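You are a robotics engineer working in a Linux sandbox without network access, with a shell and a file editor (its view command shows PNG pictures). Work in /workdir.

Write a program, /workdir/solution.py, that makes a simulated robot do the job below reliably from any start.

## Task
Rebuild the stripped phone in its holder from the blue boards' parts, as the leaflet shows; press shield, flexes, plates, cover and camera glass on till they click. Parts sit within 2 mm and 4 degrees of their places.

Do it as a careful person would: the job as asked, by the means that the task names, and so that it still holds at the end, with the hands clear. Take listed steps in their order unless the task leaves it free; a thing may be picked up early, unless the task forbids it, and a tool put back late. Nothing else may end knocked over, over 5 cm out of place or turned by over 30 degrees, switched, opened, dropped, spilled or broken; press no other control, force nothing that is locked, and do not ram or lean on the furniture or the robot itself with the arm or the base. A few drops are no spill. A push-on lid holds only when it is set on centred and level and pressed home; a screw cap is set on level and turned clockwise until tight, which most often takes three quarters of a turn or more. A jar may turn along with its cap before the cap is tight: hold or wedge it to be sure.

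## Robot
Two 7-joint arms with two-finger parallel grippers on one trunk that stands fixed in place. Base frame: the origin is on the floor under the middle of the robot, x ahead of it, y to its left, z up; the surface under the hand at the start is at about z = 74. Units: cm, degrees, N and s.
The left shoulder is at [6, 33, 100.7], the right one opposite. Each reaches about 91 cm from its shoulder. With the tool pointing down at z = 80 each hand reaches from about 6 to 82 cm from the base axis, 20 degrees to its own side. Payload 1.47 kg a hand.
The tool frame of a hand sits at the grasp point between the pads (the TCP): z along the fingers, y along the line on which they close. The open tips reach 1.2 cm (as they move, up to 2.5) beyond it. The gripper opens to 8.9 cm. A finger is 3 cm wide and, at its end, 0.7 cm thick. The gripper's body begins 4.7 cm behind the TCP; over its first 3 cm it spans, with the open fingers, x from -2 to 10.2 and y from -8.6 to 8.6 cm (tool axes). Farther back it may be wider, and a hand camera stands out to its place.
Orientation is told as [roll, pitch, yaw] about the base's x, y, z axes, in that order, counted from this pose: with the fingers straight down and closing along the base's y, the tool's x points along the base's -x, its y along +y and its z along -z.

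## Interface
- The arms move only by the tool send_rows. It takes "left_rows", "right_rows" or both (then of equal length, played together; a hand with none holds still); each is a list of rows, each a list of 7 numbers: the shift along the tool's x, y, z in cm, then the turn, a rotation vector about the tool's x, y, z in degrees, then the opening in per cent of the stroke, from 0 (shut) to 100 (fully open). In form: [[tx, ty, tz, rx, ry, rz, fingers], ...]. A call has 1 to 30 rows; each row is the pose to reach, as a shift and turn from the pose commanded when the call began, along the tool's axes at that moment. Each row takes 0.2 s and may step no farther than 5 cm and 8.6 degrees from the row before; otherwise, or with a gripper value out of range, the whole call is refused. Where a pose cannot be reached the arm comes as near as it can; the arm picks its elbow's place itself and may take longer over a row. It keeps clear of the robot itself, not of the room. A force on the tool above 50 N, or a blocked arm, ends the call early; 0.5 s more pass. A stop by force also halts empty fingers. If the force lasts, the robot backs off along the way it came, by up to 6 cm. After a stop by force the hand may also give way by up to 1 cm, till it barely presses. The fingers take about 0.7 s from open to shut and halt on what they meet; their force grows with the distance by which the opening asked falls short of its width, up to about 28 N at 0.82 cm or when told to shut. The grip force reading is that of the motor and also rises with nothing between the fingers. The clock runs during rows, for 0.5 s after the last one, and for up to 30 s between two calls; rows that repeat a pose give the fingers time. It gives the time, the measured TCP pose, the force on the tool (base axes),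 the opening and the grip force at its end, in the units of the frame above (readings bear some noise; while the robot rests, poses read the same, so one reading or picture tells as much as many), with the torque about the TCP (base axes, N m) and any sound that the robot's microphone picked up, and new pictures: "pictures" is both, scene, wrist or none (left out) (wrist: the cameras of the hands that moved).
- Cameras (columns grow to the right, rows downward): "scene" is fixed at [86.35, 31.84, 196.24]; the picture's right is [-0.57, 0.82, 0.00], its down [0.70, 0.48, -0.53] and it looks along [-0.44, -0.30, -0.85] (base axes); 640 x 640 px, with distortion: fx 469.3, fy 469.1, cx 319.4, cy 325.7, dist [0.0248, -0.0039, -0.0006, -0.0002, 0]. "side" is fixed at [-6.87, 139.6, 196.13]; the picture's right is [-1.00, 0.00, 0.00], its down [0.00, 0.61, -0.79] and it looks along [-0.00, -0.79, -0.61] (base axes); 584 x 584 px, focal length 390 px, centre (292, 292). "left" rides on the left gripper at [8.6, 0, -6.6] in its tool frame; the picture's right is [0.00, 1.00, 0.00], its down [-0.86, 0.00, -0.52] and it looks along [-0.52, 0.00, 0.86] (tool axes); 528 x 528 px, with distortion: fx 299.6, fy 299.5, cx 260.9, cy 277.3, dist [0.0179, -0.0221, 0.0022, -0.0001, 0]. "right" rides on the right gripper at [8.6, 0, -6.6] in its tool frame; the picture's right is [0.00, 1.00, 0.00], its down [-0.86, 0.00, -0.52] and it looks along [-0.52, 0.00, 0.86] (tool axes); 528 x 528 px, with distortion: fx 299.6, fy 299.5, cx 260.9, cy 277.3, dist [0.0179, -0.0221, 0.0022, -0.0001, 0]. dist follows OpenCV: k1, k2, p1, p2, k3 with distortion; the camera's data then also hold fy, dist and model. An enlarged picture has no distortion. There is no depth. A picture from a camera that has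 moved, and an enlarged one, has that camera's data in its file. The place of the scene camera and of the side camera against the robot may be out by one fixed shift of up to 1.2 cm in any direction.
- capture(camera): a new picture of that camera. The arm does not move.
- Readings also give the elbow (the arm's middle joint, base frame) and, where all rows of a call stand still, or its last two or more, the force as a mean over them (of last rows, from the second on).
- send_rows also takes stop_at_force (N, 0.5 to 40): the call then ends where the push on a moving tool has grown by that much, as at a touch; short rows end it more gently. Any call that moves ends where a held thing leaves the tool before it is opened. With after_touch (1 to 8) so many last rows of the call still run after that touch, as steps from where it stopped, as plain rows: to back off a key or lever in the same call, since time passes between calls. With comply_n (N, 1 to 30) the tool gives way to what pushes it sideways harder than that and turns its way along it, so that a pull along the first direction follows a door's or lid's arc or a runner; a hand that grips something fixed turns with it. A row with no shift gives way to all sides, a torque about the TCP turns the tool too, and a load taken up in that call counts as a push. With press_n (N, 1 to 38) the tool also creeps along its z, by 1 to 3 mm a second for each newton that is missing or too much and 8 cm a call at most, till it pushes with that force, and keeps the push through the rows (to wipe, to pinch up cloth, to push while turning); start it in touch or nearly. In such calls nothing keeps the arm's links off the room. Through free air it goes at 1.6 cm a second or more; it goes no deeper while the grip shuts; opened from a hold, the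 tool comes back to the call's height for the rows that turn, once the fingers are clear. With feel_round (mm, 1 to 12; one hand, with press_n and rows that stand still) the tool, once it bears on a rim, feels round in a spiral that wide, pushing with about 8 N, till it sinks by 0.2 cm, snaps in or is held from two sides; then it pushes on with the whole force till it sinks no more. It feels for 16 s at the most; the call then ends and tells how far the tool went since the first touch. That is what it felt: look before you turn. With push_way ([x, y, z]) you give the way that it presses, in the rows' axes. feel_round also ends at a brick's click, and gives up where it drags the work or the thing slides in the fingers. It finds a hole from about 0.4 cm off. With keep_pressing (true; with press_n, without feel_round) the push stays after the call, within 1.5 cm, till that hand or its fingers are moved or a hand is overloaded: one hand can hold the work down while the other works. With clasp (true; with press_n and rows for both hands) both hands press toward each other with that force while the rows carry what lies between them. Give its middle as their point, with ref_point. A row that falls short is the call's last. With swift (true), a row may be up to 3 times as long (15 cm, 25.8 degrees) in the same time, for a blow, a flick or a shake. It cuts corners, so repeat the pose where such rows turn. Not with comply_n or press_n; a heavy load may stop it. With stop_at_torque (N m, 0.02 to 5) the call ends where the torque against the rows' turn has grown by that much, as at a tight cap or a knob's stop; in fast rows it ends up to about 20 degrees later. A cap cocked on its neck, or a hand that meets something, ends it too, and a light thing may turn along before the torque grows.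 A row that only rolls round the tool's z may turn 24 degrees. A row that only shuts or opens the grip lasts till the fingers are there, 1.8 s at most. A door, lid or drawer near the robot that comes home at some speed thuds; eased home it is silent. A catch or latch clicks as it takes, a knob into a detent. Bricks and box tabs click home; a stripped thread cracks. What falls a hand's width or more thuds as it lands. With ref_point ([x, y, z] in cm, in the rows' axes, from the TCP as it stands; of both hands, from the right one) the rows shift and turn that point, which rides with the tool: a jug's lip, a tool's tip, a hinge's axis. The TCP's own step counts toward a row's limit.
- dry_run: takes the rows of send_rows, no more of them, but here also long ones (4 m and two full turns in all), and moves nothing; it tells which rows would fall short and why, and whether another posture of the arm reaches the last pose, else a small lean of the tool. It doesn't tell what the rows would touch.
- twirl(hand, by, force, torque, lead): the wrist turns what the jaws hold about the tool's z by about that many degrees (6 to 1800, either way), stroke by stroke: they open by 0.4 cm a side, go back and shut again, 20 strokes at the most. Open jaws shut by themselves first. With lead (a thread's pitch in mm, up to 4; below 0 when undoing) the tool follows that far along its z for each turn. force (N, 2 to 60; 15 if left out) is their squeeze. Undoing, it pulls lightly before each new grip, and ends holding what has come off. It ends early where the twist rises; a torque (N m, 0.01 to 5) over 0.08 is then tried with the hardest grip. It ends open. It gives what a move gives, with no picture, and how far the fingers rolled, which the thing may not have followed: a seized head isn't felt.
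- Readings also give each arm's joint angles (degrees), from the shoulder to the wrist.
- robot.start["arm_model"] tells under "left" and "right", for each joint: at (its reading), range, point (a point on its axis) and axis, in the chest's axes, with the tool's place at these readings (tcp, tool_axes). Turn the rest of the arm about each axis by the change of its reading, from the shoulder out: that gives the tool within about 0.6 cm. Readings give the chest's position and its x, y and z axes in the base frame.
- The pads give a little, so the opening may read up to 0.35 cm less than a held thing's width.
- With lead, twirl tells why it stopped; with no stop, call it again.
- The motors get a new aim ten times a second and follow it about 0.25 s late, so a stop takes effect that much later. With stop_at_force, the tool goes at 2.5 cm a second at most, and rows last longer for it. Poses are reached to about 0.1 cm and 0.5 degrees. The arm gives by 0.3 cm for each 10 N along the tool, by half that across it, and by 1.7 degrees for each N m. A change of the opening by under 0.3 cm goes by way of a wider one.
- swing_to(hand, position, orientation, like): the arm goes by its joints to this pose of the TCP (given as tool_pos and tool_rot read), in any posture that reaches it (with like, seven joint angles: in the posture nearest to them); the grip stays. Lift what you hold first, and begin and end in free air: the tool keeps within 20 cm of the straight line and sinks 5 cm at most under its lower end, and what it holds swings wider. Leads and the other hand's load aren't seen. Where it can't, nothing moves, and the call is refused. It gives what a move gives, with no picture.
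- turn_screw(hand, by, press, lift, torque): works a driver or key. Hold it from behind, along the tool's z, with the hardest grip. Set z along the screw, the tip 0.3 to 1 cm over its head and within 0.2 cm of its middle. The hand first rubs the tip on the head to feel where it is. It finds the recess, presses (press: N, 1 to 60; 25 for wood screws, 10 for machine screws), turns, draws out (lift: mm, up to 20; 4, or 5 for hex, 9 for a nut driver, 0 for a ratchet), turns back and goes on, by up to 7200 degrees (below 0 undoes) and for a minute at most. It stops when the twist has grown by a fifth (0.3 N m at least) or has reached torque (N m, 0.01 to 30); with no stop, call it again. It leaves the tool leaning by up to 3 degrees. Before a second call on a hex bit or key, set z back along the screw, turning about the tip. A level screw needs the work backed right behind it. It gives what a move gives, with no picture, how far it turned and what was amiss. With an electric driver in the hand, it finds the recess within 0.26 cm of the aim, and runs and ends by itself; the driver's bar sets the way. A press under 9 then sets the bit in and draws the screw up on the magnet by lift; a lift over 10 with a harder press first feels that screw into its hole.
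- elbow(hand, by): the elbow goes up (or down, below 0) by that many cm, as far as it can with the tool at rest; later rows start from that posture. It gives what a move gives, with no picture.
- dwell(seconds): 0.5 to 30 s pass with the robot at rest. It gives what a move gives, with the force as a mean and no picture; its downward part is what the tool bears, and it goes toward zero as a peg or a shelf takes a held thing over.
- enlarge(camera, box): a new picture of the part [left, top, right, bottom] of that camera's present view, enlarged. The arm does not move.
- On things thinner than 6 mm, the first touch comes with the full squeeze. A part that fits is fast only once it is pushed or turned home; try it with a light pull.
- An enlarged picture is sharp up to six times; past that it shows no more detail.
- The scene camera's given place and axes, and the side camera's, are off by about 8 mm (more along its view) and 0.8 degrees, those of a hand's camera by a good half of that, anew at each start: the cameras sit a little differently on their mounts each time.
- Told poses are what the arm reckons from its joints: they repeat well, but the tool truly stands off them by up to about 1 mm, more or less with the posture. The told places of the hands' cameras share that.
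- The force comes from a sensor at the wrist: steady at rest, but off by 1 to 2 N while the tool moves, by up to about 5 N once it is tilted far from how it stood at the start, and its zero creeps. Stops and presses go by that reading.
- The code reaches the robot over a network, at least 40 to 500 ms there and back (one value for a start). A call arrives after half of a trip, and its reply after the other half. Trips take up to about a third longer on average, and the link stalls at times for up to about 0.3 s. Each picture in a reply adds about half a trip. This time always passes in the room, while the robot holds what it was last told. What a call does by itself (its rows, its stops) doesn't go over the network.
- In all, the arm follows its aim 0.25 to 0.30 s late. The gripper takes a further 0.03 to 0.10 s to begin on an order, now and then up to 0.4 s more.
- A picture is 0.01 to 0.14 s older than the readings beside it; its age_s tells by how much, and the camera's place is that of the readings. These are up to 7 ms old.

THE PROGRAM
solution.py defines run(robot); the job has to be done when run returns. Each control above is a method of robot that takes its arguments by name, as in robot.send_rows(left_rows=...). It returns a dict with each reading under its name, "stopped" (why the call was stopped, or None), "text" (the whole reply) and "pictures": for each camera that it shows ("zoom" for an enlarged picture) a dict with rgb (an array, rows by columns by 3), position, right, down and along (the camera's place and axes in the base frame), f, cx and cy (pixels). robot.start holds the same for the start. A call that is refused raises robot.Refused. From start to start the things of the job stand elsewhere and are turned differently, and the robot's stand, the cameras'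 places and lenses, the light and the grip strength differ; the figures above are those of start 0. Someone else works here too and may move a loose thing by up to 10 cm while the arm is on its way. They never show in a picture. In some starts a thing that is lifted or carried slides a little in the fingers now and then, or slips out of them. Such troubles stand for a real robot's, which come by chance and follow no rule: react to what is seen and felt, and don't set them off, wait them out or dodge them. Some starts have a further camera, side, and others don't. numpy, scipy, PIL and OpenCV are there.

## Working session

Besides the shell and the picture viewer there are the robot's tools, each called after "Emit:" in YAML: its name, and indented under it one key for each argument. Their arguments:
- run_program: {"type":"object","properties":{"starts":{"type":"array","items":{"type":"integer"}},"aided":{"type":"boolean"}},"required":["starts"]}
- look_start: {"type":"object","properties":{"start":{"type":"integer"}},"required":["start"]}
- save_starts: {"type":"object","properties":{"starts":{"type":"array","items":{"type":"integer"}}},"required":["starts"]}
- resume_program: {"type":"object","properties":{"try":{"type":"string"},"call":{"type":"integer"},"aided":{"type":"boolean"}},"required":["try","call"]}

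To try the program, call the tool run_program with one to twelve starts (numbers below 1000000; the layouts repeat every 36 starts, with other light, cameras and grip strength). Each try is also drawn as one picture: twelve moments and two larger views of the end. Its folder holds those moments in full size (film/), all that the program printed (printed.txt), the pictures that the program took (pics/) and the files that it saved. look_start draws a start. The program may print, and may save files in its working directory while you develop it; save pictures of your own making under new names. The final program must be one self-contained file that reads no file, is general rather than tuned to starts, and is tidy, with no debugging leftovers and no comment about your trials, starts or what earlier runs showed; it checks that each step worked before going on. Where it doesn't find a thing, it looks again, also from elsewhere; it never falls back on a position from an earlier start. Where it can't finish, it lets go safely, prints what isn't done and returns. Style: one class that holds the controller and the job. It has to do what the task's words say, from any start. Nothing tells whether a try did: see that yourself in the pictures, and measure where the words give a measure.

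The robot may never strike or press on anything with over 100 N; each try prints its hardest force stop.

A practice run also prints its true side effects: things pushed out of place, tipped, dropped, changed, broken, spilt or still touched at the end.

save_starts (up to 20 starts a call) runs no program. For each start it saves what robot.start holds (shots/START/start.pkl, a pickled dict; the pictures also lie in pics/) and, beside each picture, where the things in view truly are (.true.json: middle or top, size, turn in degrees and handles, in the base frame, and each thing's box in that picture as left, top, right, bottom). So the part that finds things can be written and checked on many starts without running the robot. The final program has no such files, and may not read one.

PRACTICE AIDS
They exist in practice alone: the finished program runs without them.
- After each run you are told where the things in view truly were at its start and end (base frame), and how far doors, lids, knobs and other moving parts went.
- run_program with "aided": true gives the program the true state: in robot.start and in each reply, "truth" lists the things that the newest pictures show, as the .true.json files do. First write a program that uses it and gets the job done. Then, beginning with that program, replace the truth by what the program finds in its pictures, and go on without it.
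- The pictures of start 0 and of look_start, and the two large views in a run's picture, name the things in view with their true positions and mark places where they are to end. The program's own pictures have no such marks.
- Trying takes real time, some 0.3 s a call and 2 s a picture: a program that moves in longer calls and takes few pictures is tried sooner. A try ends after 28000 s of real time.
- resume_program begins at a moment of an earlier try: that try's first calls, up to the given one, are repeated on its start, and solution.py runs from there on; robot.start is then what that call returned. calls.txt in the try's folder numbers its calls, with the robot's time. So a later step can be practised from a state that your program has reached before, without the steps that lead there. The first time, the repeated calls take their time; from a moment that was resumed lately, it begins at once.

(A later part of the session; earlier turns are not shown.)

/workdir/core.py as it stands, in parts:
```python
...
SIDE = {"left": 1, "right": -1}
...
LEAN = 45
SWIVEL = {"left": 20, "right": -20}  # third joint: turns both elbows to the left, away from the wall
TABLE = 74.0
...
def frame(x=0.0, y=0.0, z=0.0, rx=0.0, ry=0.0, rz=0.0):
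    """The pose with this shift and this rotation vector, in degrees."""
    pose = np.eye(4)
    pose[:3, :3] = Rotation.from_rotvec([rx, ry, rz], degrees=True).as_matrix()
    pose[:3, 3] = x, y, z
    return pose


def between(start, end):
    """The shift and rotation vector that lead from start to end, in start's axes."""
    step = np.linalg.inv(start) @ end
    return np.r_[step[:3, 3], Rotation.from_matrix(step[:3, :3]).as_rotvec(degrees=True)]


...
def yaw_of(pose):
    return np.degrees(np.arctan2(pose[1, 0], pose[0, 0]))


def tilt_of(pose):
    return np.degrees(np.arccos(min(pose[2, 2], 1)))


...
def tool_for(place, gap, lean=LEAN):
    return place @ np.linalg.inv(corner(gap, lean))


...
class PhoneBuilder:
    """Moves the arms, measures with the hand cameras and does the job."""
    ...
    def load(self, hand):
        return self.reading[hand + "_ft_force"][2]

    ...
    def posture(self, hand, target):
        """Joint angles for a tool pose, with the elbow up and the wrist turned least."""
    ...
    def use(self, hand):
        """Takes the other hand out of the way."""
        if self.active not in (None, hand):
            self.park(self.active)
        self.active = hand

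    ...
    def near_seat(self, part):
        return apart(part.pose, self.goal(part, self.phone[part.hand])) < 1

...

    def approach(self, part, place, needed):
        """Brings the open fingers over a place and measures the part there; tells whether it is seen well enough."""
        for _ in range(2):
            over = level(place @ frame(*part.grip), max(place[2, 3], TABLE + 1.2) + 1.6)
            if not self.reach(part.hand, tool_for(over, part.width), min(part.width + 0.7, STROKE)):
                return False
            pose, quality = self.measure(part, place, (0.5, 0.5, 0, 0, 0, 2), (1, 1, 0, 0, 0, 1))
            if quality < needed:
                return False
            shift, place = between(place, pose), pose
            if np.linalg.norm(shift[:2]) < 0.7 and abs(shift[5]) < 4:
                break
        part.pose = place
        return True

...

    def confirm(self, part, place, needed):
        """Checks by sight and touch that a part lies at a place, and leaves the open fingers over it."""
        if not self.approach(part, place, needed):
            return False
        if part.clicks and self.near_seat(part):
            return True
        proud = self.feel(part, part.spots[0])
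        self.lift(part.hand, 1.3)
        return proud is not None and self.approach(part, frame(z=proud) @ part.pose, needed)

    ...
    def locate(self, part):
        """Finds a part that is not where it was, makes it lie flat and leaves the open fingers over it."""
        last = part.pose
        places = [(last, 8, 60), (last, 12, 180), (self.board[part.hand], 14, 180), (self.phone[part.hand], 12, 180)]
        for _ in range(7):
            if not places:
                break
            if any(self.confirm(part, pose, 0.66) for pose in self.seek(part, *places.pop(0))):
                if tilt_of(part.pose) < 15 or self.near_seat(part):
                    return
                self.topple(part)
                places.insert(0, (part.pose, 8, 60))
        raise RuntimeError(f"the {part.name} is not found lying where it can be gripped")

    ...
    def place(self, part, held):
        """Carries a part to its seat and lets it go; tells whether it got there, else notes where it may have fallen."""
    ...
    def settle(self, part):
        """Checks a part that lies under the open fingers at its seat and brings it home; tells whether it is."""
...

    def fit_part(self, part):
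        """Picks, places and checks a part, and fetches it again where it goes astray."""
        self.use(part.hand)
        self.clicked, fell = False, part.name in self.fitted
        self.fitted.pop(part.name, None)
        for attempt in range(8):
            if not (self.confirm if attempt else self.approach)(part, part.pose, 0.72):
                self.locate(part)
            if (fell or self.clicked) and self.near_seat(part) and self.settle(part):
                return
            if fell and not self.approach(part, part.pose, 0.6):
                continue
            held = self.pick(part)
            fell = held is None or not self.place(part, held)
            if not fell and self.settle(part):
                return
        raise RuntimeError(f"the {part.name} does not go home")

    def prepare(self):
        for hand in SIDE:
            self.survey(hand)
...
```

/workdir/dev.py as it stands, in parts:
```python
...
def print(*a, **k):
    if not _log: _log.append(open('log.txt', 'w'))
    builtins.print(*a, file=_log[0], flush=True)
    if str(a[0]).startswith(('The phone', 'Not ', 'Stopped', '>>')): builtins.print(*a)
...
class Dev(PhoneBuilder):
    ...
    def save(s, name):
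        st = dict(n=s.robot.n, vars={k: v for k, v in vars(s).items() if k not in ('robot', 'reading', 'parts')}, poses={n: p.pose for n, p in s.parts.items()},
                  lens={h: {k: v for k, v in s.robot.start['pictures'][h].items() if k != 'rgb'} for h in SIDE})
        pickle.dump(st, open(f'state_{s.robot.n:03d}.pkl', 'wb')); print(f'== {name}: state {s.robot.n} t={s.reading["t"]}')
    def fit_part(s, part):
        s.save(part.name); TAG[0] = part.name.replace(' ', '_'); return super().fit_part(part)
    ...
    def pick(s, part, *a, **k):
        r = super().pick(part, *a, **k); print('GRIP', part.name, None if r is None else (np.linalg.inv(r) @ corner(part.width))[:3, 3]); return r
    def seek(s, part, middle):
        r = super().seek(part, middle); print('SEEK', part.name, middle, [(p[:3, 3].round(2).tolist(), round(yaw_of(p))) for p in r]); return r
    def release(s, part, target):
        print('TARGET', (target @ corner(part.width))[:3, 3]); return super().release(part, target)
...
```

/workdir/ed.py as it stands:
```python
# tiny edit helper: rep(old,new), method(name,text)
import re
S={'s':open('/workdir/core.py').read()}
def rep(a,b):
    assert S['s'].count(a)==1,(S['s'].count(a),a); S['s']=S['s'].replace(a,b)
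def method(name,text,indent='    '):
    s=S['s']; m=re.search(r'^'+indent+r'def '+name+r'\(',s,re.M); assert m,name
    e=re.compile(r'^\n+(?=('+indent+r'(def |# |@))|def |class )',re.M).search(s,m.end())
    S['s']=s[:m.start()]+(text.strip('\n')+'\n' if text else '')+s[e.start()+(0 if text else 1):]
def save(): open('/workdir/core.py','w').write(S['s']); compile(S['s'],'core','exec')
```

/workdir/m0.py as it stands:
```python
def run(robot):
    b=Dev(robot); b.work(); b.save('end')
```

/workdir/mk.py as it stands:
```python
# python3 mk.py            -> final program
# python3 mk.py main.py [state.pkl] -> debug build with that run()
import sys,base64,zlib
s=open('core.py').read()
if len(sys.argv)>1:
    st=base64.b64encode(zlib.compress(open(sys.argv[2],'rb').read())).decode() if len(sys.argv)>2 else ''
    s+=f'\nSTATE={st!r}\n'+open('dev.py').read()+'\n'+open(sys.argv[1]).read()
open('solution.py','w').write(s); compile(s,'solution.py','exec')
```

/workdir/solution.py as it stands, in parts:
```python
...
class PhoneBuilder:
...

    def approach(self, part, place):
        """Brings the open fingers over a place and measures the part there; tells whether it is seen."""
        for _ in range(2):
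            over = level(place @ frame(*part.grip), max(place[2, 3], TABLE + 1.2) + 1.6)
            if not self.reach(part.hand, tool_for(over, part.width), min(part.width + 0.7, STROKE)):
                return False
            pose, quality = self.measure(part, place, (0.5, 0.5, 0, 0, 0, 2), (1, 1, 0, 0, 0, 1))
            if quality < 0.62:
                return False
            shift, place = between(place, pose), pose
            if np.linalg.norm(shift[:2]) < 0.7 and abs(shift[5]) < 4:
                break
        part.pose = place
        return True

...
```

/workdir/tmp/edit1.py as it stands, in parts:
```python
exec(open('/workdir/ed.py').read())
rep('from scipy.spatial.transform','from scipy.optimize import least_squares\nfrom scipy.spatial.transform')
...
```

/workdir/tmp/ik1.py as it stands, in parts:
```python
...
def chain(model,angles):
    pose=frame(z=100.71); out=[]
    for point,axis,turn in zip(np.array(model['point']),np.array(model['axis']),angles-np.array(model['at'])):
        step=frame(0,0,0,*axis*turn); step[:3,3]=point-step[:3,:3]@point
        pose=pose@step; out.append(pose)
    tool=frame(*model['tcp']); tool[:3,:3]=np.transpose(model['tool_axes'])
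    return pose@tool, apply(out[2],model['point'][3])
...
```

```bash
cd /workdir && cat > tmp/edit2.py <<'EOF'
exec(open('/workdir/ed.py').read())
rep('def approach(self, part, place, needed):','def approach(self, part, place):')
rep('tells whether it is seen well enough.','tells whether it is seen.')
rep('if quality < needed:','if quality < 0.66:')
rep('def confirm(self, part, place, needed):','def confirm(self, part, place):')
rep('if not self.approach(part, place, needed):','if not self.approach(part, place):')
rep('@ part.pose, needed)','@ part.pose)')
rep('self.confirm(part, pose, 0.66)','self.confirm(part, pose)')
method('fit_part','''
    def fit_part(self, part):
        """Picks, places and checks a part, and fetches it again where it goes astray."""
        self.use(part.hand)
        self.clicked, unchecked = False, self.fitted.pop(part.name, None) is not None
        for attempt in range(10):
            find = self.confirm if attempt else self.approach
            if attempt % 4 == 3 and not self.near_seat(part) or not find(part, part.pose):
                self.locate(part)
            if not ((unchecked or self.clicked) and self.near_seat(part)):
                held = self.pick(part)
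                unchecked = held is None or not self.place(part, held)
                if unchecked:
                    continue
            part.eager &= attempt < 5
            if self.settle(part):
                return
            unchecked = False
        raise RuntimeError(f"the {part.name} does not go home")
''')
save()
s=open('dev.py').read()
a=s.index('    def seek('); b=s.index('    def release(')
s=s[:a]+'''    def seek(s, part, place, *a):
        r = super().seek(part, place, *a); print('SEEK', part.name, place[:3, 3], a, [(p[:3, 3].round(2).tolist(), round(yaw_of(p)), round(tilt_of(p))) for p in r]); s.truth(part); return r
    def truth(s, part):
        key = {'battery': 'slim battery', 'dock plate': 'dock cover', 'board plate': 'board cover'}.get(part.name, part.name)
        for t in s.reading.get('truth') or []:
            if key in t['name']: print('TRUTH', t.get('centre'), t.get('yaw'), t.get('tilt'))
    def topple(s, part):
        print('TOPPLE', round(tilt_of(part.pose))); return super().topple(part)
'''+s[b:]
open('dev.py','w').write(s)
EOF
python3 tmp/edit2.py && python3 mk.py m0.py; python3 - <<'EOF'
exec(open('/workdir/off.py').read())
S=pickle.load(open('/workdir/shots/0/start.pkl','rb'))
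b=PhoneBuilder(Record(start=S))
for h,T in (('right',tool_for(frame(60,-18,95,rz=-90),5,31)),('right',tool_for(frame(54,-30,90,rz=-90),5,31)),('left',tool_for(frame(54,30,90,rz=-90),5,31)),('left',tool_for(frame(72,5,77,rz=-90),1)),('right',tool_for(frame(72,5,77,rz=-90),1))):
    t=time.time(); print(h,np.round(b.posture(h,T)),time.time()-t)
EOF
```

```text
right [ 37.   1. -20. 126. -20.  25.  33.] 0.03533339500427246
right [ 22. -10. -20. 147. -19.  12.  19.] 0.030430316925048828
left [-15. -10.  20. 148.   3.  11.   2.] 0.03071308135986328
left [  8.  46.  20.  93. -97.  26. 103.] 0.04336047172546387
right [  45.   81.  -20.   23.  163.  -44. -124.] 0.09188723564147949
```

```bash
cd /workdir && cat > tmp/ik2.py <<'EOF'
exec(open('/workdir/off.py').read())
S=pickle.load(open('/workdir/shots/0/start.pkl','rb'))
ls=least_squares; log=[]
def test(name,f):
    global least_squares
    def g(err,x0,**k):
        r=f(err,x0); log.append(r); return r
    least_squares=g; b=PhoneBuilder(Record(start=S)); rng=np.random.default_rng(0); bad=0; J=[]; t=time.time()
    for i in range(300):
        h=('left','right')[i%2]; x,y,yaw=rng.uniform(48,82),SIDE[h]*rng.uniform(-12,36),rng.uniform(-118,-64)
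        if np.hypot(x-6,y-33*SIDE[h])>82: continue
        log.clear(); q=np.array(b.posture(h,tool_for(frame(x,y,77,rz=yaw),2))); J.append(q)
        if max(r.cost for r in log)>.01 : bad+=1
        if abs(q[4])>100 or min(r.cost for r in log)>.01: print('  ',h,round(x),round(y),round(yaw),q.round(),[round(r.cost,2) for r in log])
    J=np.array(J); print(name,'bad',bad,len(J),J.min(0).round(),J.max(0).round(),time.time()-t)
test('lm',lambda e,x:ls(lambda v:e(v)*[5,5,5,1,1,1],np.array(x,float),method='lm'))
test('trf w',lambda e,x:ls(lambda v:e(v)*[5,5,5,1,1,1],np.array(x,float)))
EOF
python3 tmp/ik2.py | tail -40
```

```text
   left 80 34 -117 [ -19.   74.   20.   36. -162.  -39.  123.] [np.float64(0.0), np.float64(0.0)]
   left 74 13 -68 [ 25.  74.  20.  42. 109. -54. -92.] [np.float64(0.0), np.float64(0.0)]
   right 70 -1 -80 [ 52.  50. -20.  98.  56. -10. -23.] [np.float64(0.37), np.float64(0.37)]
   right 81 -32 -78 [   1.   61.  -20.   64. -107.  -29.  107.] [np.float64(0.0), np.float64(0.0)]
   right 71 -22 -109 [ 40.  51. -20.  88. 123. -21. -80.] [np.float64(0.0), np.float64(0.0)]
   right 67 12 -76 [  48.   80.  -20.   23.  170.  -39. -137.] [np.float64(24.79), np.float64(1.07)]
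   left 78 11 -69 [  27.   81.   20.   27.  110.  -49. -100.] [np.float64(27.33), np.float64(27.33)]
   right 74 -32 -111 [ 28.  52. -20.  83. 131. -17. -95.] [np.float64(0.0), np.float64(0.0)]
   right 70 -12 -109 [ 46.  60. -20.  68. 142. -34. -93.] [np.float64(0.0), np.float64(0.0)]
   left 71 3 -80 [ 32.  70.  20.  49. 107. -50. -91.] [np.float64(0.0), np.float64(0.0)]
   left 82 25 -92 [   2.   64.   20.   53.  129.  -25. -138.] [np.float64(0.0), np.float64(0.0)]
   left 77 8 -65 [ 29.  81.  20.  27. 108. -51. -94.] [np.float64(52.1), np.float64(52.1)]
   left 79 11 -71 [  26.   81.   20.   27.  110.  -46. -102.] [np.float64(33.81), np.float64(33.81)]
   left 67 -7 -97 [  38.   69.   20.   49.  109.  -43. -100.] [np.float64(0.0), np.float64(0.0)]
   right 80 -21 -74 [  12.   59.  -20.   66. -110.  -24.  113.] [np.float64(0.0), np.float64(0.0)]
   right 67 11 -79 [  50.   80.  -20.   23.  167.  -41. -131.] [np.float64(39.6), np.float64(1.55)]
   right 78 -18 -99 [ 36.  54. -20.  93.  54. -10. -19.] [np.float64(9.66), np.float64(9.66)]
   left 66 -1 -76 [ 39.  72.  20.  46. 108. -58. -85.] [np.float64(0.0), np.float64(0.0)]
   right 66 -10 -103 [ 53.  51. -20.  89. 124. -26. -75.] [np.float64(0.0), np.float64(0.0)]
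   right 78 -31 -115 [  23.   65.  -20.   55.  155.  -30. -117.] [np.float64(0.0), np.float64(0.0)]
   right 81 -31 -66 [  -3.   73.  -20.   41. -115.  -41.  112.] [np.float64(0.0), np.float64(0.0)]
   right 74 -17 -100 [  38.   56.  -20.   73.  145.  -21. -109.] [np.float64(0.0), np.float64(0.0)]
   right 68 -23 -110 [ 44.  47. -20.  99. 107. -21. -60.] [np.float64(0.0), np.float64(0.0)]
   right 63 5 -82 [ 61.  55. -20.  76. 139. -22. -99.] [np.float64(0.0), np.float64(0.0)]
   left 75 10 -71 [  29.   81.   20.   27.  112.  -53. -102.] [np.float64(5.38), np.float64(5.38)]
   left 77 31 -114 [-27.  52.  20.  93. -79. -13.  41.] [np.float64(6.53), np.float64(6.53)]
   right 48 -2 -96 [ 80.  39. -20. 118. 105. -31. -40.] [np.float64(0.0), np.float64(0.0)]
   right 77 -19 -103 [  32.   64.  -20.   56.  158.  -27. -122.] [np.float64(0.0), np.float64(0.0)]
   left 74 9 -65 [ 31.  81.  20.  27. 111. -57. -95.] [np.float64(10.4), np.float64(10.4)]
   right 80 -27 -111 [ 31.  57. -20.  87.  73. -13. -33.] [np.float64(36.98), np.float64(36.98)]
   right 67 -19 -107 [ 47.  47. -20.  99. 108. -22. -60.] [np.float64(0.0), np.float64(0.0)]
   left 68 -2 -85 [ 36.  69.  20.  51. 106. -49. -90.] [np.float64(0.0), np.float64(0.0)]
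   left 80 5 -95 [  25.   79.   20.   28.  123.  -34. -128.] [np.float64(15.07), np.float64(15.07)]
   right 69 3 -81 [ 56.  53. -20.  94.  62. -11. -26.] [np.float64(6.85), np.float64(6.85)]
   right 49 -6 -100 [ 78.  37. -20. 123. 101. -31. -34.] [np.float64(0.0), np.float64(0.0)]
   right 78 -16 -95 [ 37.  53. -20.  93.  48.  -9. -15.] [np.float64(6.46), np.float64(6.46)]
   right 67 3 -77 [ 57.  50. -20.  98.  60. -11. -27.] [np.float64(0.25), np.float64(0.25)]
   right 64 10 -74 [ 64.  52. -20.  95.  68. -12. -32.] [np.float64(6.17), np.float64(6.17)]
   right 69 -12 -108 [ 47.  59. -20.  71. 140. -32. -91.] [np.float64(0.0), np.float64(0.0)]
trf w bad 54 292 [ -40.   21.  -20.   23. -162.  -58. -138.] [ 80.  81.  20. 162. 170.  61. 133.] 14.524090051651001
```

```bash
cd /workdir && cat > tmp/edit3.py <<'EOF'
exec(open('/workdir/ed.py').read())
method('posture','''
    def posture(self, hand, target):
        """Joint angles for a tool pose, with the elbow up and the wrist turned little."""
        model = self.robot.start["arm_model"][hand]
        chest, tool = frame(*self.reading["chest position"]), frame(*model["tcp"])
        chest[:3, :3], tool[:3, :3] = np.transpose(self.reading["chest axes"]), np.transpose(model["tool_axes"])

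        def error(angles):
            pose = chest
            for point, axis, turn in zip(np.array(model["point"]), np.array(model["axis"]), angles - model["at"]):
                pose = pose @ frame(*point, *(axis * turn)) @ frame(*-point)
            wishes = np.array([0.02 * angles[1], 0.04 * (angles[2] - SWIVEL[hand]), 0.01 * angles[4]])
            return np.r_[between(pose @ tool, target), wishes]

        answers = [least_squares(error, [20, 30, SWIVEL[hand], 110, 0, bend, 0], max_nfev=60) for bend in (30, -30)]
        return min(answers, key=lambda answer: answer.cost).x.tolist()
''')
save()
EOF
python3 tmp/edit3.py; cat > tmp/ik2.py <<'EOF'
exec(open('/workdir/tmp/ik1.py').read().split("if __name__")[0])
b=PhoneBuilder(Record(start=S)); rng=np.random.default_rng(0); t=time.time()
for h in SIDE:
    J=[]
    for i in range(200):
        x,y,yaw=rng.uniform(48,86),SIDE[h]*rng.uniform(8,38),rng.uniform(-118,-64) if h=='right' else rng.uniform(-98,-78)
        if i%3==0: x,y,yaw=rng.uniform(64,80),rng.uniform(-8,18),-90
        T=tool_for(frame(x,y,77,rz=yaw),2); q=np.array(b.posture(h,T)); P,e=chain(S['arm_model'][h],q); err=abs(between(P,T)).max(); J.append([*q,*e,err])
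        if abs(q[4])>110 or err>.3 or (h=='right' and e[1]<-36): print('  ',h,round(x),round(y),round(yaw),q.round(),e.round(),round(err,2))
    J=np.array(J); print(h,J.min(0).round(1),J.max(0).round(1),time.time()-t)
EOF
python3 tmp/ik2.py | tail -40
```

```text
left [ -27.7   20.1  -31.9   47.8 -102.4  -51.4  -96.4   20.4   13.5  105.2    0. ] [ 55.2  71.4  22.5 165.5  94.5  34.4 113.7  34.2  40.1 126.5   0.2] 11.154052972793579
   right 54 -38 -68 [-11.  28. -18. 144. -61. -46.  18.] [ 23. -38. 124.] 0.02
   right 80 12 -90 [ 41.  83. -20.  29. -17.  35.  55.] [ 30. -15.  99.] 0.37
   right 78 -36 -69 [ -3.  60. -22.  69. -96. -39.  87.] [ 34. -36. 111.] 0.06
   right 78 14 -90 [ 44.  83. -21.  28. -18.  37.  58.] [ 29. -14.  99.] 0.38
   right 80 15 -90 [ 42.  85. -22.  24. -15.  38.  56.] [ 29. -15.  98.] 1.3
   right 67 -37 -70 [ -5.  41. -18. 113. -70. -38.  44.] [ 29. -37. 120.] 0.03
   right 78 -27 -67 [-25.  52.  29.  99. -25.  -7. -11.] [ 31. -42. 115.] 0.19
right [-24.6  21.9 -60.1  24.4 -96.3 -47.5 -65.9  10.5 -41.5  98.2   0. ] [ 89.7  85.4  28.6 159.8 105.1  38.  124.   33.7  -8.5 126.    1.3] 22.297752857208252
```

```bash
cd /workdir && cat > tmp/edit4.py <<'EOF'
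exec(open('/workdir/ed.py').read())
rep('''[20, 30, SWIVEL[hand], 110, 0, bend, 0], max_nfev=60) for bend in (30, -30)]''','''[20, 30, SWIVEL[hand], 110, twist, bend, -twist], max_nfev=60)
                   for twist in (60, -60) for bend in (30, -30)]''')
rep('"right": -20}','"right": -25}')
save()
EOF
python3 tmp/edit4.py; python3 tmp/ik2.py | tail -20; python3 mk.py m0.py
```

```text
left [ -27.7   20.1    3.9   47.8 -102.7  -51.4  -74.2   20.4   18.8  105.2    0. ] [ 31.5  71.4  19.6 165.5  83.7  34.4 116.4  34.2  40.1 126.5   0.1] 17.359435081481934
   right 54 -38 -68 [ -6.  29. -23. 143. -61. -48.  20.] [ 24. -37. 124.] 0.02
   right 80 12 -90 [ 42.  83. -24.  29. -12.  35.  54.] [ 30. -15.  99.] 0.36
   right 78 14 -90 [ 45.  84. -25.  29. -13.  37.  57.] [ 29. -14.  99.] 0.37
   right 80 15 -90 [ 43.  86. -26.  24. -10.  38.  55.] [ 29. -14.  98.] 1.3
right [  -6.4   13.7  -42.7   24.5  -99.9  -48.4 -106.2   13.8  -37.1   98.2    0. ] [ 73.7  85.7  -6.9 160.1  99.4  37.8 140.7  33.   -9.8 128.1   1.3] 39.32676911354065
```

Emit:
run_program:
  starts: [61,59,63,42,60,37]

```text
start 61: the program ran to its end; ended at 655 s after 479 calls; force stops 0; side effects: none; picture: runs/024_start61/film.png
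truly, at the start (base frame, cm): green main board middle [57.8, 29.2, 75.5], turned -82.0 degrees; blue dock board middle [55.2, -17.9, 75.5], turned -66.0 degrees; ear speaker middle [50.2, 29.4, 75.5], turned -82.0 degrees; front camera middle [50.8, 25.2, 75.6], turned -82.0 degrees; main camera middle [51.4, 21.1, 75.7], turned -82.0 degrees; wide camera middle [55.2, 21.6, 75.7], turned -82.0 degrees; speaker box middle [57.4, -22.8, 75.6], turned -66.0 degrees; coin motor middle [59.2, -26.8, 75.5], turned -66.0 degrees; headphone jack middle [60.9, -30.5, 75.6], turned -66.0 degrees; slim battery middle [61.3, -16.7, 75.5], turned -66.0 degrees; charging coil middle [64.8, -26.3, 75.4], turned -66.0 degrees; chip shield middle [59.4, 23.4, 75.3], turned -82.0 degrees; long flex middle [66.9, -15.4, 75.2], turned -66.0 degrees; battery flex middle [69.6, -24.8, 75.2], turned -66.0 degrees; board cover plate middle [64.9, 29.4, 75.4], turned -82.0 degrees; dock cover plate middle [66.6, 23.7, 75.4], turned -82.0 degrees
truly, at the end (base frame, cm): green main board middle [68.7, 12.4, 75.8], turned -91.0 degrees; front camera middle [67.5, 14.5, 75.9], turned -90.0 degrees; main camera middle [71.4, 14.2, 76.0], turned -90.0 degrees; wide camera middle [71.4, 12.8, 76.0], turned -90.0 degrees; slim battery middle [69.1, 7.7, 75.9], turned -90.0 degrees; charging coil middle [68.1, 6.8, 76.2], turned -90.0 degrees; chip shield middle [68.7, 12.9, 76.0], turned -90.0 degrees; long flex middle [69.8, 7.7, 76.0], turned -89.0 degrees; board cover plate middle [68.7, 13.0, 76.4], turned -91.0 degrees; dock cover plate middle [69.5, 3.2, 76.4], turned -90.0 degrees; purple back cover middle [72.7, -3.9, 76.0], turned -77.0 degrees; camera glass middle [72.6, 28.2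, 75.5], turned -82.0 degrees; small blue parts board middle [62.2, 26.8, 74.6], turned -82.0 degrees; fingerprint reader middle [59.2, 42.3, 75.5], turned -90.0 degrees; stop sleeve middle [63.5, 40.1, 75.3], turned -90.0 degrees; thumb nut middle [68.2, 39.5, 75.2], turned -90.0 degrees
Stopped: the right hand does not get to the seat of the back cover
Not fitted: back cover, camera glass

start 59: the program ran to its end; ended at 807 s after 512 calls; force stops 0; side effects: none; picture: runs/024_start59/film.png
truly, at the start (base frame, cm): green main board middle [69.3, 26.8, 75.5], turned -89.0 degrees; blue dock board middle [57.5, -8.9, 75.5], turned -103.0 degrees; ear speaker middle [61.8, 27.9, 75.5], turned -89.0 degrees; front camera middle [61.9, 23.7, 75.6], turned -89.0 degrees; main camera middle [61.9, 19.5, 75.7], turned -89.0 degrees; wide camera middle [65.8, 19.6, 75.7], turned -89.0 degrees; speaker box middle [56.2, -14.2, 75.6], turned -103.0 degrees; coin motor middle [55.2, -18.4, 75.5], turned -103.0 degrees; headphone jack middle [54.3, -22.3, 75.6], turned -103.0 degrees; slim battery middle [63.0, -11.6, 75.5], turned -103.0 degrees; charging coil middle [60.0, -21.4, 75.4], turned -103.0 degrees; chip shield middle [70.2, 20.9, 75.3], turned -89.0 degrees; long flex middle [68.3, -14.1, 75.2], turned -103.0 degrees; battery flex middle [64.7, -23.1, 75.2], turned -103.0 degrees; board cover plate middle [76.3, 26.1, 75.4], turned -89.0 degrees; dock cover plate middle [77.4, 20.4, 75.4], turned -89.0 degrees
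truly, at the end (base frame, cm): green main board middle [73.7, 7.3, 75.8], turned -90.0 degrees; blue dock board middle [74.5, -1.8, 75.9], turned -90.0 degrees; ear speaker middle [74.3, 9.4, 75.9], turned -90.0 degrees; front camera middle [72.5, 9.4, 75.9], turned -90.0 degrees; main camera middle [76.5, 9.2, 76.0], turned -90.0 degrees; wide camera middle [76.5, 7.7, 76.0], turned -90.0 degrees; speaker box middle [72.5, -1.8, 75.9], turned -90.0 degrees; slim battery middle [74.2, 2.7, 75.9], turned -90.0 degrees; chip shield middle [73.7, 7.8, 76.0], turned -90.0 degrees; long flex middle [74.8, 2.7, 76.0], turned -89.0 degrees; board cover plate middle [73.8, 7.9, 76.4], turned -89.0 degrees; dock cover plate middle [74.5, -1.8, 76.4], turned -91.0 degrees; purple back cover middle [74.5, 3.5, 76.1], turned -90.0 degrees; camera glass middle [76.4, 8.4, 76.7], turned -90.0 degrees; fingerprint reader middle [64.2, 37.3, 75.5], turned -90.0 degrees; stop sleeve middle [68.5, 35.1, 75.3], turned -90.0 degrees
The phone is rebuilt.

start 63: the program ran to its end; ended at 722 s after 468 calls; force stops 0; side effects: none; picture: runs/024_start63/film.png
truly, at the start (base frame, cm): green main board middle [61.9, 18.4, 75.5], turned -80.0 degrees; blue dock board middle [55.4, -22.2, 75.5], turned -86.0 degrees; ear speaker middle [54.3, 18.3, 75.5], turned -80.0 degrees; front camera middle [55.1, 14.1, 75.6], turned -80.0 degrees; main camera middle [55.8, 10.0, 75.7], turned -80.0 degrees; wide camera middle [59.7, 10.7, 75.7], turned -80.0 degrees; speaker box middle [55.8, -27.6, 75.6], turned -86.0 degrees; coin motor middle [56.1, -32.0, 75.5], turned -86.0 degrees; headphone jack middle [56.4, -36.0, 75.6], turned -86.0 degrees; slim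 battery middle [61.5, -23.2, 75.5], turned -86.0 degrees; charging coil middle [61.5, -33.4, 75.4], turned -86.0 degrees; chip shield middle [63.8, 12.6, 75.3], turned -80.0 degrees; long flex middle [67.2, -24.0, 75.2], turned -86.0 degrees; battery flex middle [66.5, -33.6, 75.2], turned -86.0 degrees; board cover plate middle [69.0, 18.9, 75.4], turned -80.0 degrees; dock cover plate middle [71.0, 13.3, 75.4], turned -80.0 degrees
truly, at the end (base frame, cm): green main board middle [68.7, 2.3, 75.8], turned -90.0 degrees; ear speaker middle [69.3, 4.4, 75.9], turned -90.0 degrees; front camera middle [67.4, 4.4, 75.9], turned -90.0 degrees; wide camera middle [71.4, 2.7, 76.0], turned -90.0 degrees; slim battery middle [69.2, -2.4, 75.9], turned -90.0 degrees; charging coil middle [68.2, -3.3, 76.2], turned -89.0 degrees; chip shield middle [68.7, 2.8, 76.0], turned -90.0 degrees; long flex middle [69.8, -2.3, 76.0], turned -89.0 degrees; board cover plate middle [68.7, 2.9, 76.4], turned -89.0 degrees; dock cover plate middle [69.5, -6.8, 76.4], turned -90.0 degrees; purple back cover middle [69.5, -1.5, 76.1], turned -90.0 degrees; camera glass middle [71.4, 3.4, 76.7], turned -88.0 degrees; fingerprint reader middle [59.2, 32.3, 75.5], turned -90.0 degrees; earpiece middle [59.2, 37.3, 75.5], turned -90.0 degrees; stop sleeve middle [63.5, 30.1, 75.3], turned -90.0 degrees; stop sleeve middle [63.5, 34.9, 75.3], turned -90.0 degrees
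The phone is rebuilt.

start 42: the program ran to its end; ended at 577 s after 461 calls; force stops 0; side effects: none; picture: runs/024_start42/film.png
truly, at the start (base frame, cm): green main board middle [65.7, 30.9, 75.5], turned -91.0 degrees; blue dock board middle [55.4, -13.9, 75.5], turned -70.0 degrees; ear speaker middle [58.3, 32.2, 75.5], turned -91.0 degrees; front camera middle [58.2, 28.0, 75.6], turned -91.0 degrees; main camera middle [58.1, 23.8, 75.7], turned -91.0 degrees; wide camera middle [62.0, 23.8, 75.7], turned -91.0 degrees; speaker box middle [57.3, -18.9, 75.6], turned -70.0 degrees; coin motor middle [58.7, -23.1, 75.5], turned -70.0 degrees; headphone jack middle [60.1, -26.8, 75.6], turned -70.0 degrees; slim battery middle [61.5, -13.1, 75.5], turned -70.0 degrees; charging coil middle [64.3, -23.0, 75.4], turned -70.0 degrees; chip shield middle [66.4, 24.9, 75.3], turned -91.0 degrees; long flex middle [67.3, -12.3, 75.2], turned -70.0 degrees; battery flex middle [69.2, -21.8, 75.2], turned -70.0 degrees; board cover plate middle [72.7, 30.0, 75.4], turned -91.0 degrees; dock cover plate middle [73.6, 24.1, 75.4], turned -91.0 degrees
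truly, at the end (base frame, cm): green main board middle [68.7, 12.4, 75.8], turned -90.0 degrees; blue dock board middle [69.5, 3.3, 75.9], turned -89.0 degrees; ear speaker middle [69.3, 14.5, 75.9], turned -90.0 degrees; main camera middle [71.4, 14.3, 76.0], turned -90.0 degrees; wide camera middle [71.5, 12.8, 76.0], turned -90.0 degrees; slim battery middle [69.2, 7.7, 75.9], turned -90.0 degrees; charging coil middle [68.2, 6.8, 76.2], turned -91.0 degrees; chip shield middle [68.7, 12.9, 76.0], turned -90.0 degrees; long flex middle [69.8, 7.7, 76.0], turned -90.0 degrees; board cover plate middle [68.7, 13.0, 76.4], turned -88.0 degrees; dock cover plate middle [69.5, 3.2, 76.4], turned -91.0 degrees; purple back cover middle [69.5, 8.5, 76.1], turned -90.0 degrees; camera glass middle [71.4, 13.5, 76.7], turned -89.0 degrees; fingerprint reader middle [59.2, 42.3, 75.5], turned -90.0 degrees; stop sleeve middle [63.5, 40.1, 75.3], turned -90.0 degrees; small blue parts board middle [69.7, 27.8, 74.6], turned -91.0 degrees
The phone is rebuilt.

start 60: the program ran to its end; ended at 320 s after 249 calls; force stops 0; side effects: none; picture: runs/024_start60/film.png
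truly, at the start (base frame, cm): green main board middle [67.3, 21.6, 75.5], turned -87.0 degrees; blue dock board middle [61.5, -14.1, 75.5], turned -104.0 degrees; ear speaker middle [59.7, 22.4, 75.5], turned -87.0 degrees; front camera middle [59.9, 18.2, 75.6], turned -87.0 degrees; main camera middle [60.1, 14.0, 75.7], turned -87.0 degrees; wide camera middle [64.0, 14.2, 75.7], turned -87.0 degrees; speaker box middle [60.2, -19.3, 75.6], turned -104.0 degrees; coin motor middle [59.1, -23.6, 75.5], turned -104.0 degrees; headphone jack middle [58.1, -27.5, 75.6], turned -104.0 degrees; slim battery middle [66.9, -16.9, 75.5], turned -104.0 degrees; charging coil middle [63.8, -26.6, 75.4], turned -104.0 degrees; chip shield middle [68.4, 15.6, 75.3], turned -87.0 degrees; long flex middle [72.2, -19.4, 75.2], turned -104.0 degrees; battery flex middle [68.5, -28.4, 75.2], turned -104.0 degrees; board cover plate middle [74.3, 21.1, 75.4], turned -87.0 degrees; dock cover plate middle [75.6, 15.4, 75.4], turned -87.0 degrees
truly, at the end (base frame, cm): green main board middle [73.7, 2.3, 75.8], turned -90.0 degrees; blue dock board middle [74.6, -6.8, 75.9], turned -90.0 degrees; ear speaker middle [74.3, 4.4, 75.9], turned -90.0 degrees; front camera middle [72.5, 4.4, 75.9], turned -90.0 degrees; main camera middle [76.5, 4.2, 76.0], turned -90.0 degrees; wide camera middle [76.5, 2.7, 76.0], turned -90.0 degrees; speaker box middle [60.2, -19.3, 75.6], turned -104.0 degrees; coin motor middle [60.4, -23.8, 74.7], turned -88.0 degrees; headphone jack middle [58.1, -27.5, 75.6], turned -104.0 degrees; slim battery middle [66.9, -16.9, 75.5], turned -104.0 degrees; charging coil middle [63.8, -26.6, 75.4], turned -104.0 degrees; chip shield middle [68.4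, 15.6, 75.3], turned -87.0 degrees; long flex middle [72.2, -19.5, 75.2], turned -104.0 degrees; battery flex middle [68.5, -28.4, 75.2], turned -104.0 degrees; board cover plate middle [74.3, 21.1, 75.4], turned -87.0 degrees; dock cover plate middle [75.6, 15.4, 75.4], turned -87.0 degrees
Stopped: the coin motor is not found lying where it can be gripped
Not fitted: coin motor, headphone jack, speaker box, battery, chip shield, charging coil, battery flex, long flex, dock plate, board plate, back cover, camera glass

start 37: the program ran to its end; ended at 382 s after 251 calls; force stops 0; side effects: none; picture: runs/024_start37/film.png
truly, at the start (base frame, cm): green main board middle [66.5, 30.6, 75.5], turned -85.0 degrees; blue dock board middle [58.2, -6.2, 75.5], turned -116.0 degrees; ear speaker middle [58.9, 31.2, 75.5], turned -85.0 degrees; front camera middle [59.3, 27.0, 75.6], turned -85.0 degrees; main camera middle [59.6, 22.8, 75.7], turned -85.0 degrees; wide camera middle [63.5, 23.1, 75.7], turned -85.0 degrees; speaker box middle [55.8, -11.1, 75.6], turned -116.0 degrees; coin motor middle [53.8, -15.0, 75.5], turned -116.0 degrees; headphone jack middle [52.1, -18.6, 75.6], turned -116.0 degrees; slim battery middle [63.0, -10.1, 75.5], turned -116.0 degrees; charging coil middle [57.8, -19.0, 75.4], turned -116.0 degrees; chip shield middle [67.8, 24.7, 75.3], turned -85.0 degrees; long flex middle [67.5, -13.8, 75.2], turned -116.0 degrees; battery flex middle [62.0, -21.7, 75.2], turned -116.0 degrees; board cover plate middle [73.6, 30.3, 75.4], turned -85.0 degrees; dock cover plate middle [75.0, 24.6, 75.4], turned -85.0 degrees
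truly, at the end (base frame, cm): green main board middle [68.7, 12.3, 75.8], turned -90.0 degrees; blue dock board middle [69.5, 3.2, 75.9], turned -90.0 degrees; ear speaker middle [69.3, 14.4, 75.9], turned -91.0 degrees; front camera middle [67.5, 14.4, 75.9], turned -90.0 degrees; main camera middle [71.5, 14.2, 76.0], turned -90.0 degrees; wide camera middle [71.5, 12.7, 76.0], turned -90.0 degrees; speaker box middle [55.8, -11.1, 75.6], turned -116.0 degrees; coin motor middle [57.8, -13.9, 74.7], turned -180.0 degrees; headphone jack middle [52.1, -18.6, 75.6], turned -116.0 degrees; slim battery middle [63.0, -10.1, 75.5], turned -116.0 degrees; charging coil middle [57.8, -19.0, 75.4], turned -116.0 degrees; chip shield middle [67.8, 24.7, 75.3], turned -85.0 degrees; long flex middle [67.5, -13.8, 75.2], turned -116.0 degrees; battery flex middle [62.0, -21.7, 75.2], turned -116.0 degrees; board cover plate middle [73.6, 30.3, 75.4], turned -85.0 degrees; dock cover plate middle [75.0, 24.6, 75.4], turned -85.0 degrees
Stopped: the coin motor is not found lying where it can be gripped
Not fitted: coin motor, headphone jack, speaker box, battery, chip shield, charging coil, battery flex, long flex, dock plate, board plate, back cover, camera glass
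```

```bash
cd /workdir && cat > lg.sh <<'EOF'
# lg.sh run 'part' [n] : log of one part, compact
awk -v p="== $2" 'index($0,p)==1{f=1;print;next} /^==/{f=0} f' runs/$1/log.txt | sed -E 's/ +/ /g; s/\[ /\[/g; s/stopped in row.*changed by.*/TOUCH/; s/ tilt \[[^]]*\]//; s/ t[0-9.]+ ([lr]) tip/ \1/' | { if [ -z "$J" ]; then sed -E 's/ E \[.*J \[[^]]*\]//'; else cat; fi; } | cut -c1-${W:-190}
EOF
chmod +x lg.sh; J=1 W=330 ./lg.sh 024_start61 'back cover'; ./lg.sh 024_start60 'coin motor' | grep -v "fit f" | head -40;  ./lg.sh 024_start37 'coin motor' | grep -v "fit f" | head -30
```

```text
== back cover: state 463 t=629.2
#464 r [68.008 6.705 84.935] yaw -89.8 gap 0.0 12.5N F [-1.8, 1.1, 1.3] E [21 -16 120] J [54 41 -23 91 -42 19 77] 
#465 r [75.205 -8.757 84.271] yaw -65.8 gap 0.0 11.7N F [-2.1, 0.7, 1.5] E [29 -20 114] J [37 56 -46 72 -97 -36 117] 
#466 r [75.224 -8.745 76.924] yaw -65.9 gap 1.0 0.0N F [-1.4, 0.8, 1.7] E [30 -21 112] J [33 59 -37 79 -83 -30 98] 
#467 r [75.202 -8.771 76.854] yaw -65.8 gap 1.0 0.0N F [-1.7, 1.1, 1.0] E [30 -21 113] J [32 58 -35 79 -84 -29 97] 
 fit f146_back_cover q=0.93 d=[0.04 -0.138 0. 0. 0. 0.2 ] at [76.052 -15.675 75.312] -65.59
#469 r [75.104 -8.835 76.754] yaw -65.9 gap 1.0 0.1N F [-1.3, 1.1, 1.5] E [31 -21 113] J [32 58 -35 80 -83 -28 96] 
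#470 r [75.062 -8.771 75.774] yaw -65.8 gap 1.0 0.1N F [-1.5, 1.0, 1.2] E [31 -21 112] J [32 59 -34 81 -79 -28 92] 
#471 r [75.05 -8.792 75.819] yaw -65.8 gap 0.32 18.3N F [-1.3, 0.9, 1.1] E [31 -21 112] J [32 59 -34 81 -79 -28 92] 
#472 r [75.08 -8.792 78.889] yaw -65.8 gap 0.32 17.7N F [-1.3, 1.0, 1.1] E [30 -21 114] J [33 56 -36 78 -90 -29 103] 
GRIP back cover [-6.682 1.932 0.507]
#473 r [73.245 3.061 78.822] yaw -77.6 gap 0.32 18.5N F [-1.7, 1.2, 1.1] E [28 -13 103] J [52 86 -89 43 -90 -47 176] right hand out of reach, approached as far as the arm can: row 5 (row 5: joint 7 at its end (1 is at the shoulder); short by 1.5 cm and 2.0 degrees)
#474 r [73.125 2.981 81.382] yaw -77.6 gap 0.32 18.3N F [-1.6, 1.1, 1.1] E [28 -14 104] J [51 84 -90 41 -92 -49 176] right hand out of reach, approached as far as the arm can: row 2 (row 2: joint 7 at its end (1 is at the shoulder); short by 1.6 cm and 0.0 degrees)
Stopped: the right hand does not get to the seat of the back cover
#475 r [73.115 2.981 76.952] yaw -77.6 gap 0.32 18.6N F [-1.5, 0.4, 0.9] E [28 -13 102] J [53 87 -87 46 -90 -45 173] TOUCH
#476 r [73.123 3.028 76.963] yaw -77.7 gap 0.8 0.1N F [-1.6, 0.9, 1.2] E [28 -13 102] J [53 87 -87 46 -90 -45 173] 
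#477 r [73.071 2.864 83.335] yaw -77.6 gap 0.8 0.0N F [-1.7, 0.7, 1.3] E [28 -14 105] J [51 82 -90 41 -93 -50 176] right hand out of reach, approached as far as the arm can: row 3 (row 3: joint 7 at its end (1 is at the shoulder); short by 1.7 cm and 0.0 degrees)
#478 r [53.926 -30.011 89.985] yaw -90.1 gap 0.8 0.1N F [-1.0, 0.7, 0.6] E [6 -36 130] J [30 -11 -29 147 -25 12 23] 
Not fitted: back cover, camera glass
== coin motor: state 166 t=213.2
#167 l [76.502 4.264 85.029] yaw -89.4 gap 0.0 23.0N F [0.1, -0.3, -0.1] 
#168 l [54.019 30.071 90.039] yaw -90.1 gap 0.0 22.9N F [0.2, -0.2, -0.4] 
#169 r [58.852 -23.424 84.269] yaw -103.9 gap 0.0 18.6N F [0.7, 0.5, -0.4] 
#170 r [58.861 -23.491 76.937] yaw -103.9 gap 1.68 0.1N F [0.0, 0.5, -0.1] 
#171 r [58.847 -23.476 76.956] yaw -103.9 gap 1.68 0.0N F [0.3, 0.2, -0.2] 
#173 r [59.041 -23.641 76.387] yaw -103.9 gap 1.68 0.0N F [0.1, 0.3, 0.0] 
#174 r [59.006 -23.65 75.396] yaw -103.9 gap 1.68 0.0N F [0.2, 0.3, 0.1] 
#175 r [59.017 -23.641 75.397] yaw -103.9 gap 0.65 0.0N F [0.6, 0.0, -0.4] stopped in row 2 (right hand): the held thing left the tool; the commanded 
#176 r [59.027 -23.656 75.366] yaw -103.9 gap 1.73 0.1N F [0.3, -0.2, 0.0] 
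#177 r [59.017 -23.646 75.286] yaw -103.9 gap 1.73 0.1N F [0.2, 0.2, -0.2] 
#178 r [58.997 -23.651 75.297] yaw -103.9 gap 0.65 0.1N F [0.3, 0.4, -0.2] 
#179 r [59.017 -23.656 75.276] yaw -103.9 gap 1.63 0.1N F [0.6, 0.5, -0.2] 
#180 r [58.997 -23.636 75.176] yaw -103.9 gap 1.63 0.0N F [0.6, 0.2, 0.0] 
#181 r [58.98 -23.597 75.194] yaw -103.8 gap 0.72 0.6N F [0.5, 0.8, 0.0] 
#182 r [58.919 -23.611 76.944] yaw -103.9 gap 0.72 0.1N F [0.6, 0.4, -0.8] 
GRIP coin motor None
#183 r [58.937 -23.626 76.926] yaw -103.9 gap 1.73 0.1N F [0.6, 0.2, -0.8] 
#184 r [59.007 -23.686 76.906] yaw -103.9 gap 1.73 0.1N F [0.2, 0.0, -0.2] 
#186 r [58.984 -23.57 84.985] yaw -103.8 gap 1.73 0.1N F [0.4, 0.2, -0.3] 
#187 r [50.992 -29.59 84.076] yaw -90.0 gap 1.73 0.0N F [0.1, -0.3, 0.0] 
#188 r [51.004 -29.676 82.029] yaw -89.9 gap 0.0 21.7N F [0.4, 0.0, -0.4] 
#189 r [50.984 -29.646 82.019] yaw -89.9 gap 0.0 21.2N F [0.3, 0.0, 0.0] 
#191 r [51.064 -29.55 85.049] yaw -90.0 gap 0.0 21.3N F [0.3, 0.1, -0.2] 
#192 r [50.989 -17.636 84.139] yaw -89.8 gap 0.0 21.6N F [0.5, 0.1, 0.0] 
#193 r [51.029 -17.586 81.979] yaw -89.8 gap 0.0 21.3N F [0.3, 0.2, 0.2] 
#194 r [51.009 -17.566 81.999] yaw -89.8 gap 0.0 21.5N F [0.6, 0.2, 0.1] 
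SEEK coin motor [59.014 -23.577 75.333] (8, 60) [([58.9, -23.54, 74.88], -107, 23), ([60.35, -23.87, 74.66], -108, 22)]
#196 r [50.969 -17.576 84.969] yaw -89.8 gap 0.0 21.1N F [0.5, 0.2, -0.2] 
#197 r [58.881 -23.546 84.227] yaw -106.8 gap 0.0 21.8N F [0.6, 0.4, 0.0] 
#198 r [58.948 -23.541 76.768] yaw -106.8 gap 1.68 0.1N F [0.5, 0.2, 0.3] 
#199 r [58.944 -23.615 76.777] yaw -106.7 gap 1.68 0.1N F [0.3, 0.1, 0.4] 
#201 r [60.331 -23.887 76.757] yaw -107.7 gap 1.68 0.1N F [0.6, 0.4, 0.5] 
#202 r [60.321 -23.857 76.757] yaw -107.7 gap 1.68 0.0N F [0.3, 0.1, 0.1] 
#204 r [60.358 -23.908 85.066] yaw -107.7 gap 1.68 0.1N F [0.6, -0.2, -0.1] 
#205 r [51.017 -29.6 85.876] yaw -90.1 gap 1.68 0.1N F [0.4, 0.1, -0.2] 
#206 r [50.999 -29.59 85.949] yaw -90.1 gap 0.0 22.9N F [0.3, 0.1, -0.2] 
#207 r [50.999 -29.59 85.949] yaw -90.1 gap 0.0 22.5N F [0.5, 0.2, 0.0] 
#209 r [50.964 -17.576 85.999] yaw -90.0 gap 0.0 22.8N F [0.3, 0.3, 0.1] 
#210 r [50.964 -17.601 85.999] yaw -90.0 gap 0.0 22.8N F [0.4, 0.3, -0.5] 
== coin motor: state 171 t=253.5
#172 l [71.508 14.17 84.965] yaw -90.2 gap 0.0 18.9N F [0.2, 0.2, -1.2] 
#173 l [54.014 29.984 89.949] yaw -89.8 gap 0.0 18.6N F [0.0, 0.0, -0.8] 
#174 r [53.836 -14.918 84.174] yaw -116.2 gap 0.0 16.5N F [0.0, -1.1, 0.2] 
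#175 r [53.836 -15.054 76.903] yaw -116.3 gap 1.67 0.1N F [0.2, -1.3, 0.0] 
#176 r [53.826 -15.054 76.913] yaw -116.3 gap 1.67 0.2N F [0.0, -1.2, 0.1] 
#178 r [53.854 -15.057 76.403] yaw -116.3 gap 1.67 0.1N F [0.0, -1.2, 0.4] 
#179 r [53.824 -15.057 75.363] yaw -116.3 gap 1.67 0.0N F [0.1, -1.2, 0.6] 
#180 r [53.817 -15.04 75.403] yaw -116.3 gap 1.01 12.7N F [0.1, -1.2, 0.5] 
#181 r [53.817 -15.04 77.183] yaw -116.3 gap 1.01 12.8N F [0.3, -1.1, 0.1] 
GRIP coin motor [0.011 -0.03 0.069]
#182 r [56.849 -11.749 77.063] yaw -111.8 gap 0.68 0.1N F [0.1, -1.1, 0.4] stopped in row 3 (right hand): the held thing left the tool; the commanded 
#183 r [53.776 -15.14 76.913] yaw -111.8 gap 1.67 0.2N F [-0.1, -0.9, 0.7] 
#184 r [53.885 -15.111 76.923] yaw -111.9 gap 1.67 0.1N F [-0.3, -1.0, 0.2] 
#186 r [53.821 -15.077 84.952] yaw -111.7 gap 1.67 0.0N F [-0.2, -1.1, 0.2] 
#187 r [45.867 -20.98 84.066] yaw -90.0 gap 1.67 0.1N F [-0.5, -0.5, 0.9] 
#188 r [45.869 -21.05 81.999] yaw -90.0 gap 0.0 18.9N F [-0.1, -0.7, 1.0] 
#189 r [45.849 -21.05 81.999] yaw -90.0 gap 0.0 18.8N F [-0.5, -0.4, 0.9] 
#191 r [45.854 -21.02 84.959] yaw -90.0 gap 0.0 18.5N F [-0.7, -1.3, 0.6] 
#192 r [45.864 -9.071 84.149] yaw -90.0 gap 0.0 18.9N F [-0.6, -0.8, 0.9] 
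#193 r [45.944 -9.001 82.059] yaw -90.0 gap 0.0 18.8N F [-0.7, -0.5, 0.7] 
#194 r [45.934 -9.011 82.049] yaw -90.0 gap 0.0 18.3N F [-0.6, -0.4, 0.6] 
SEEK coin motor [53.849 -15.043 75.334] (8, 60) [([61.5, -22.36, 75.15], -108, 10)]
#196 r [45.859 -9.04 84.999] yaw -90.0 gap 0.0 18.4N F [-0.2, -0.2, 0.8] 
#197 r [61.515 -22.374 84.305] yaw -108.1 gap 0.0 18.7N F [-0.3, -0.9, 0.6] 
#198 r [61.569 -22.331 76.835] yaw -108.0 gap 1.67 0.1N F [-0.2, -0.9, 0.5] 
#199 r [61.524 -22.359 76.843] yaw -108.0 gap 1.67 0.0N F [-0.4, -1.5, 0.4] 
#201 r [61.479 -22.449 85.052] yaw -108.1 gap 1.67 0.0N F [-0.2, -1.5, 0.6] 
#202 r [45.902 -21.02 85.946] yaw -89.9 gap 1.67 0.1N F [-0.4, -0.6, 0.7] 
#203 r [45.859 -21.014 86.009] yaw -90.0 gap 0.0 18.6N F [-0.6, -0.6, 0.8] 
```

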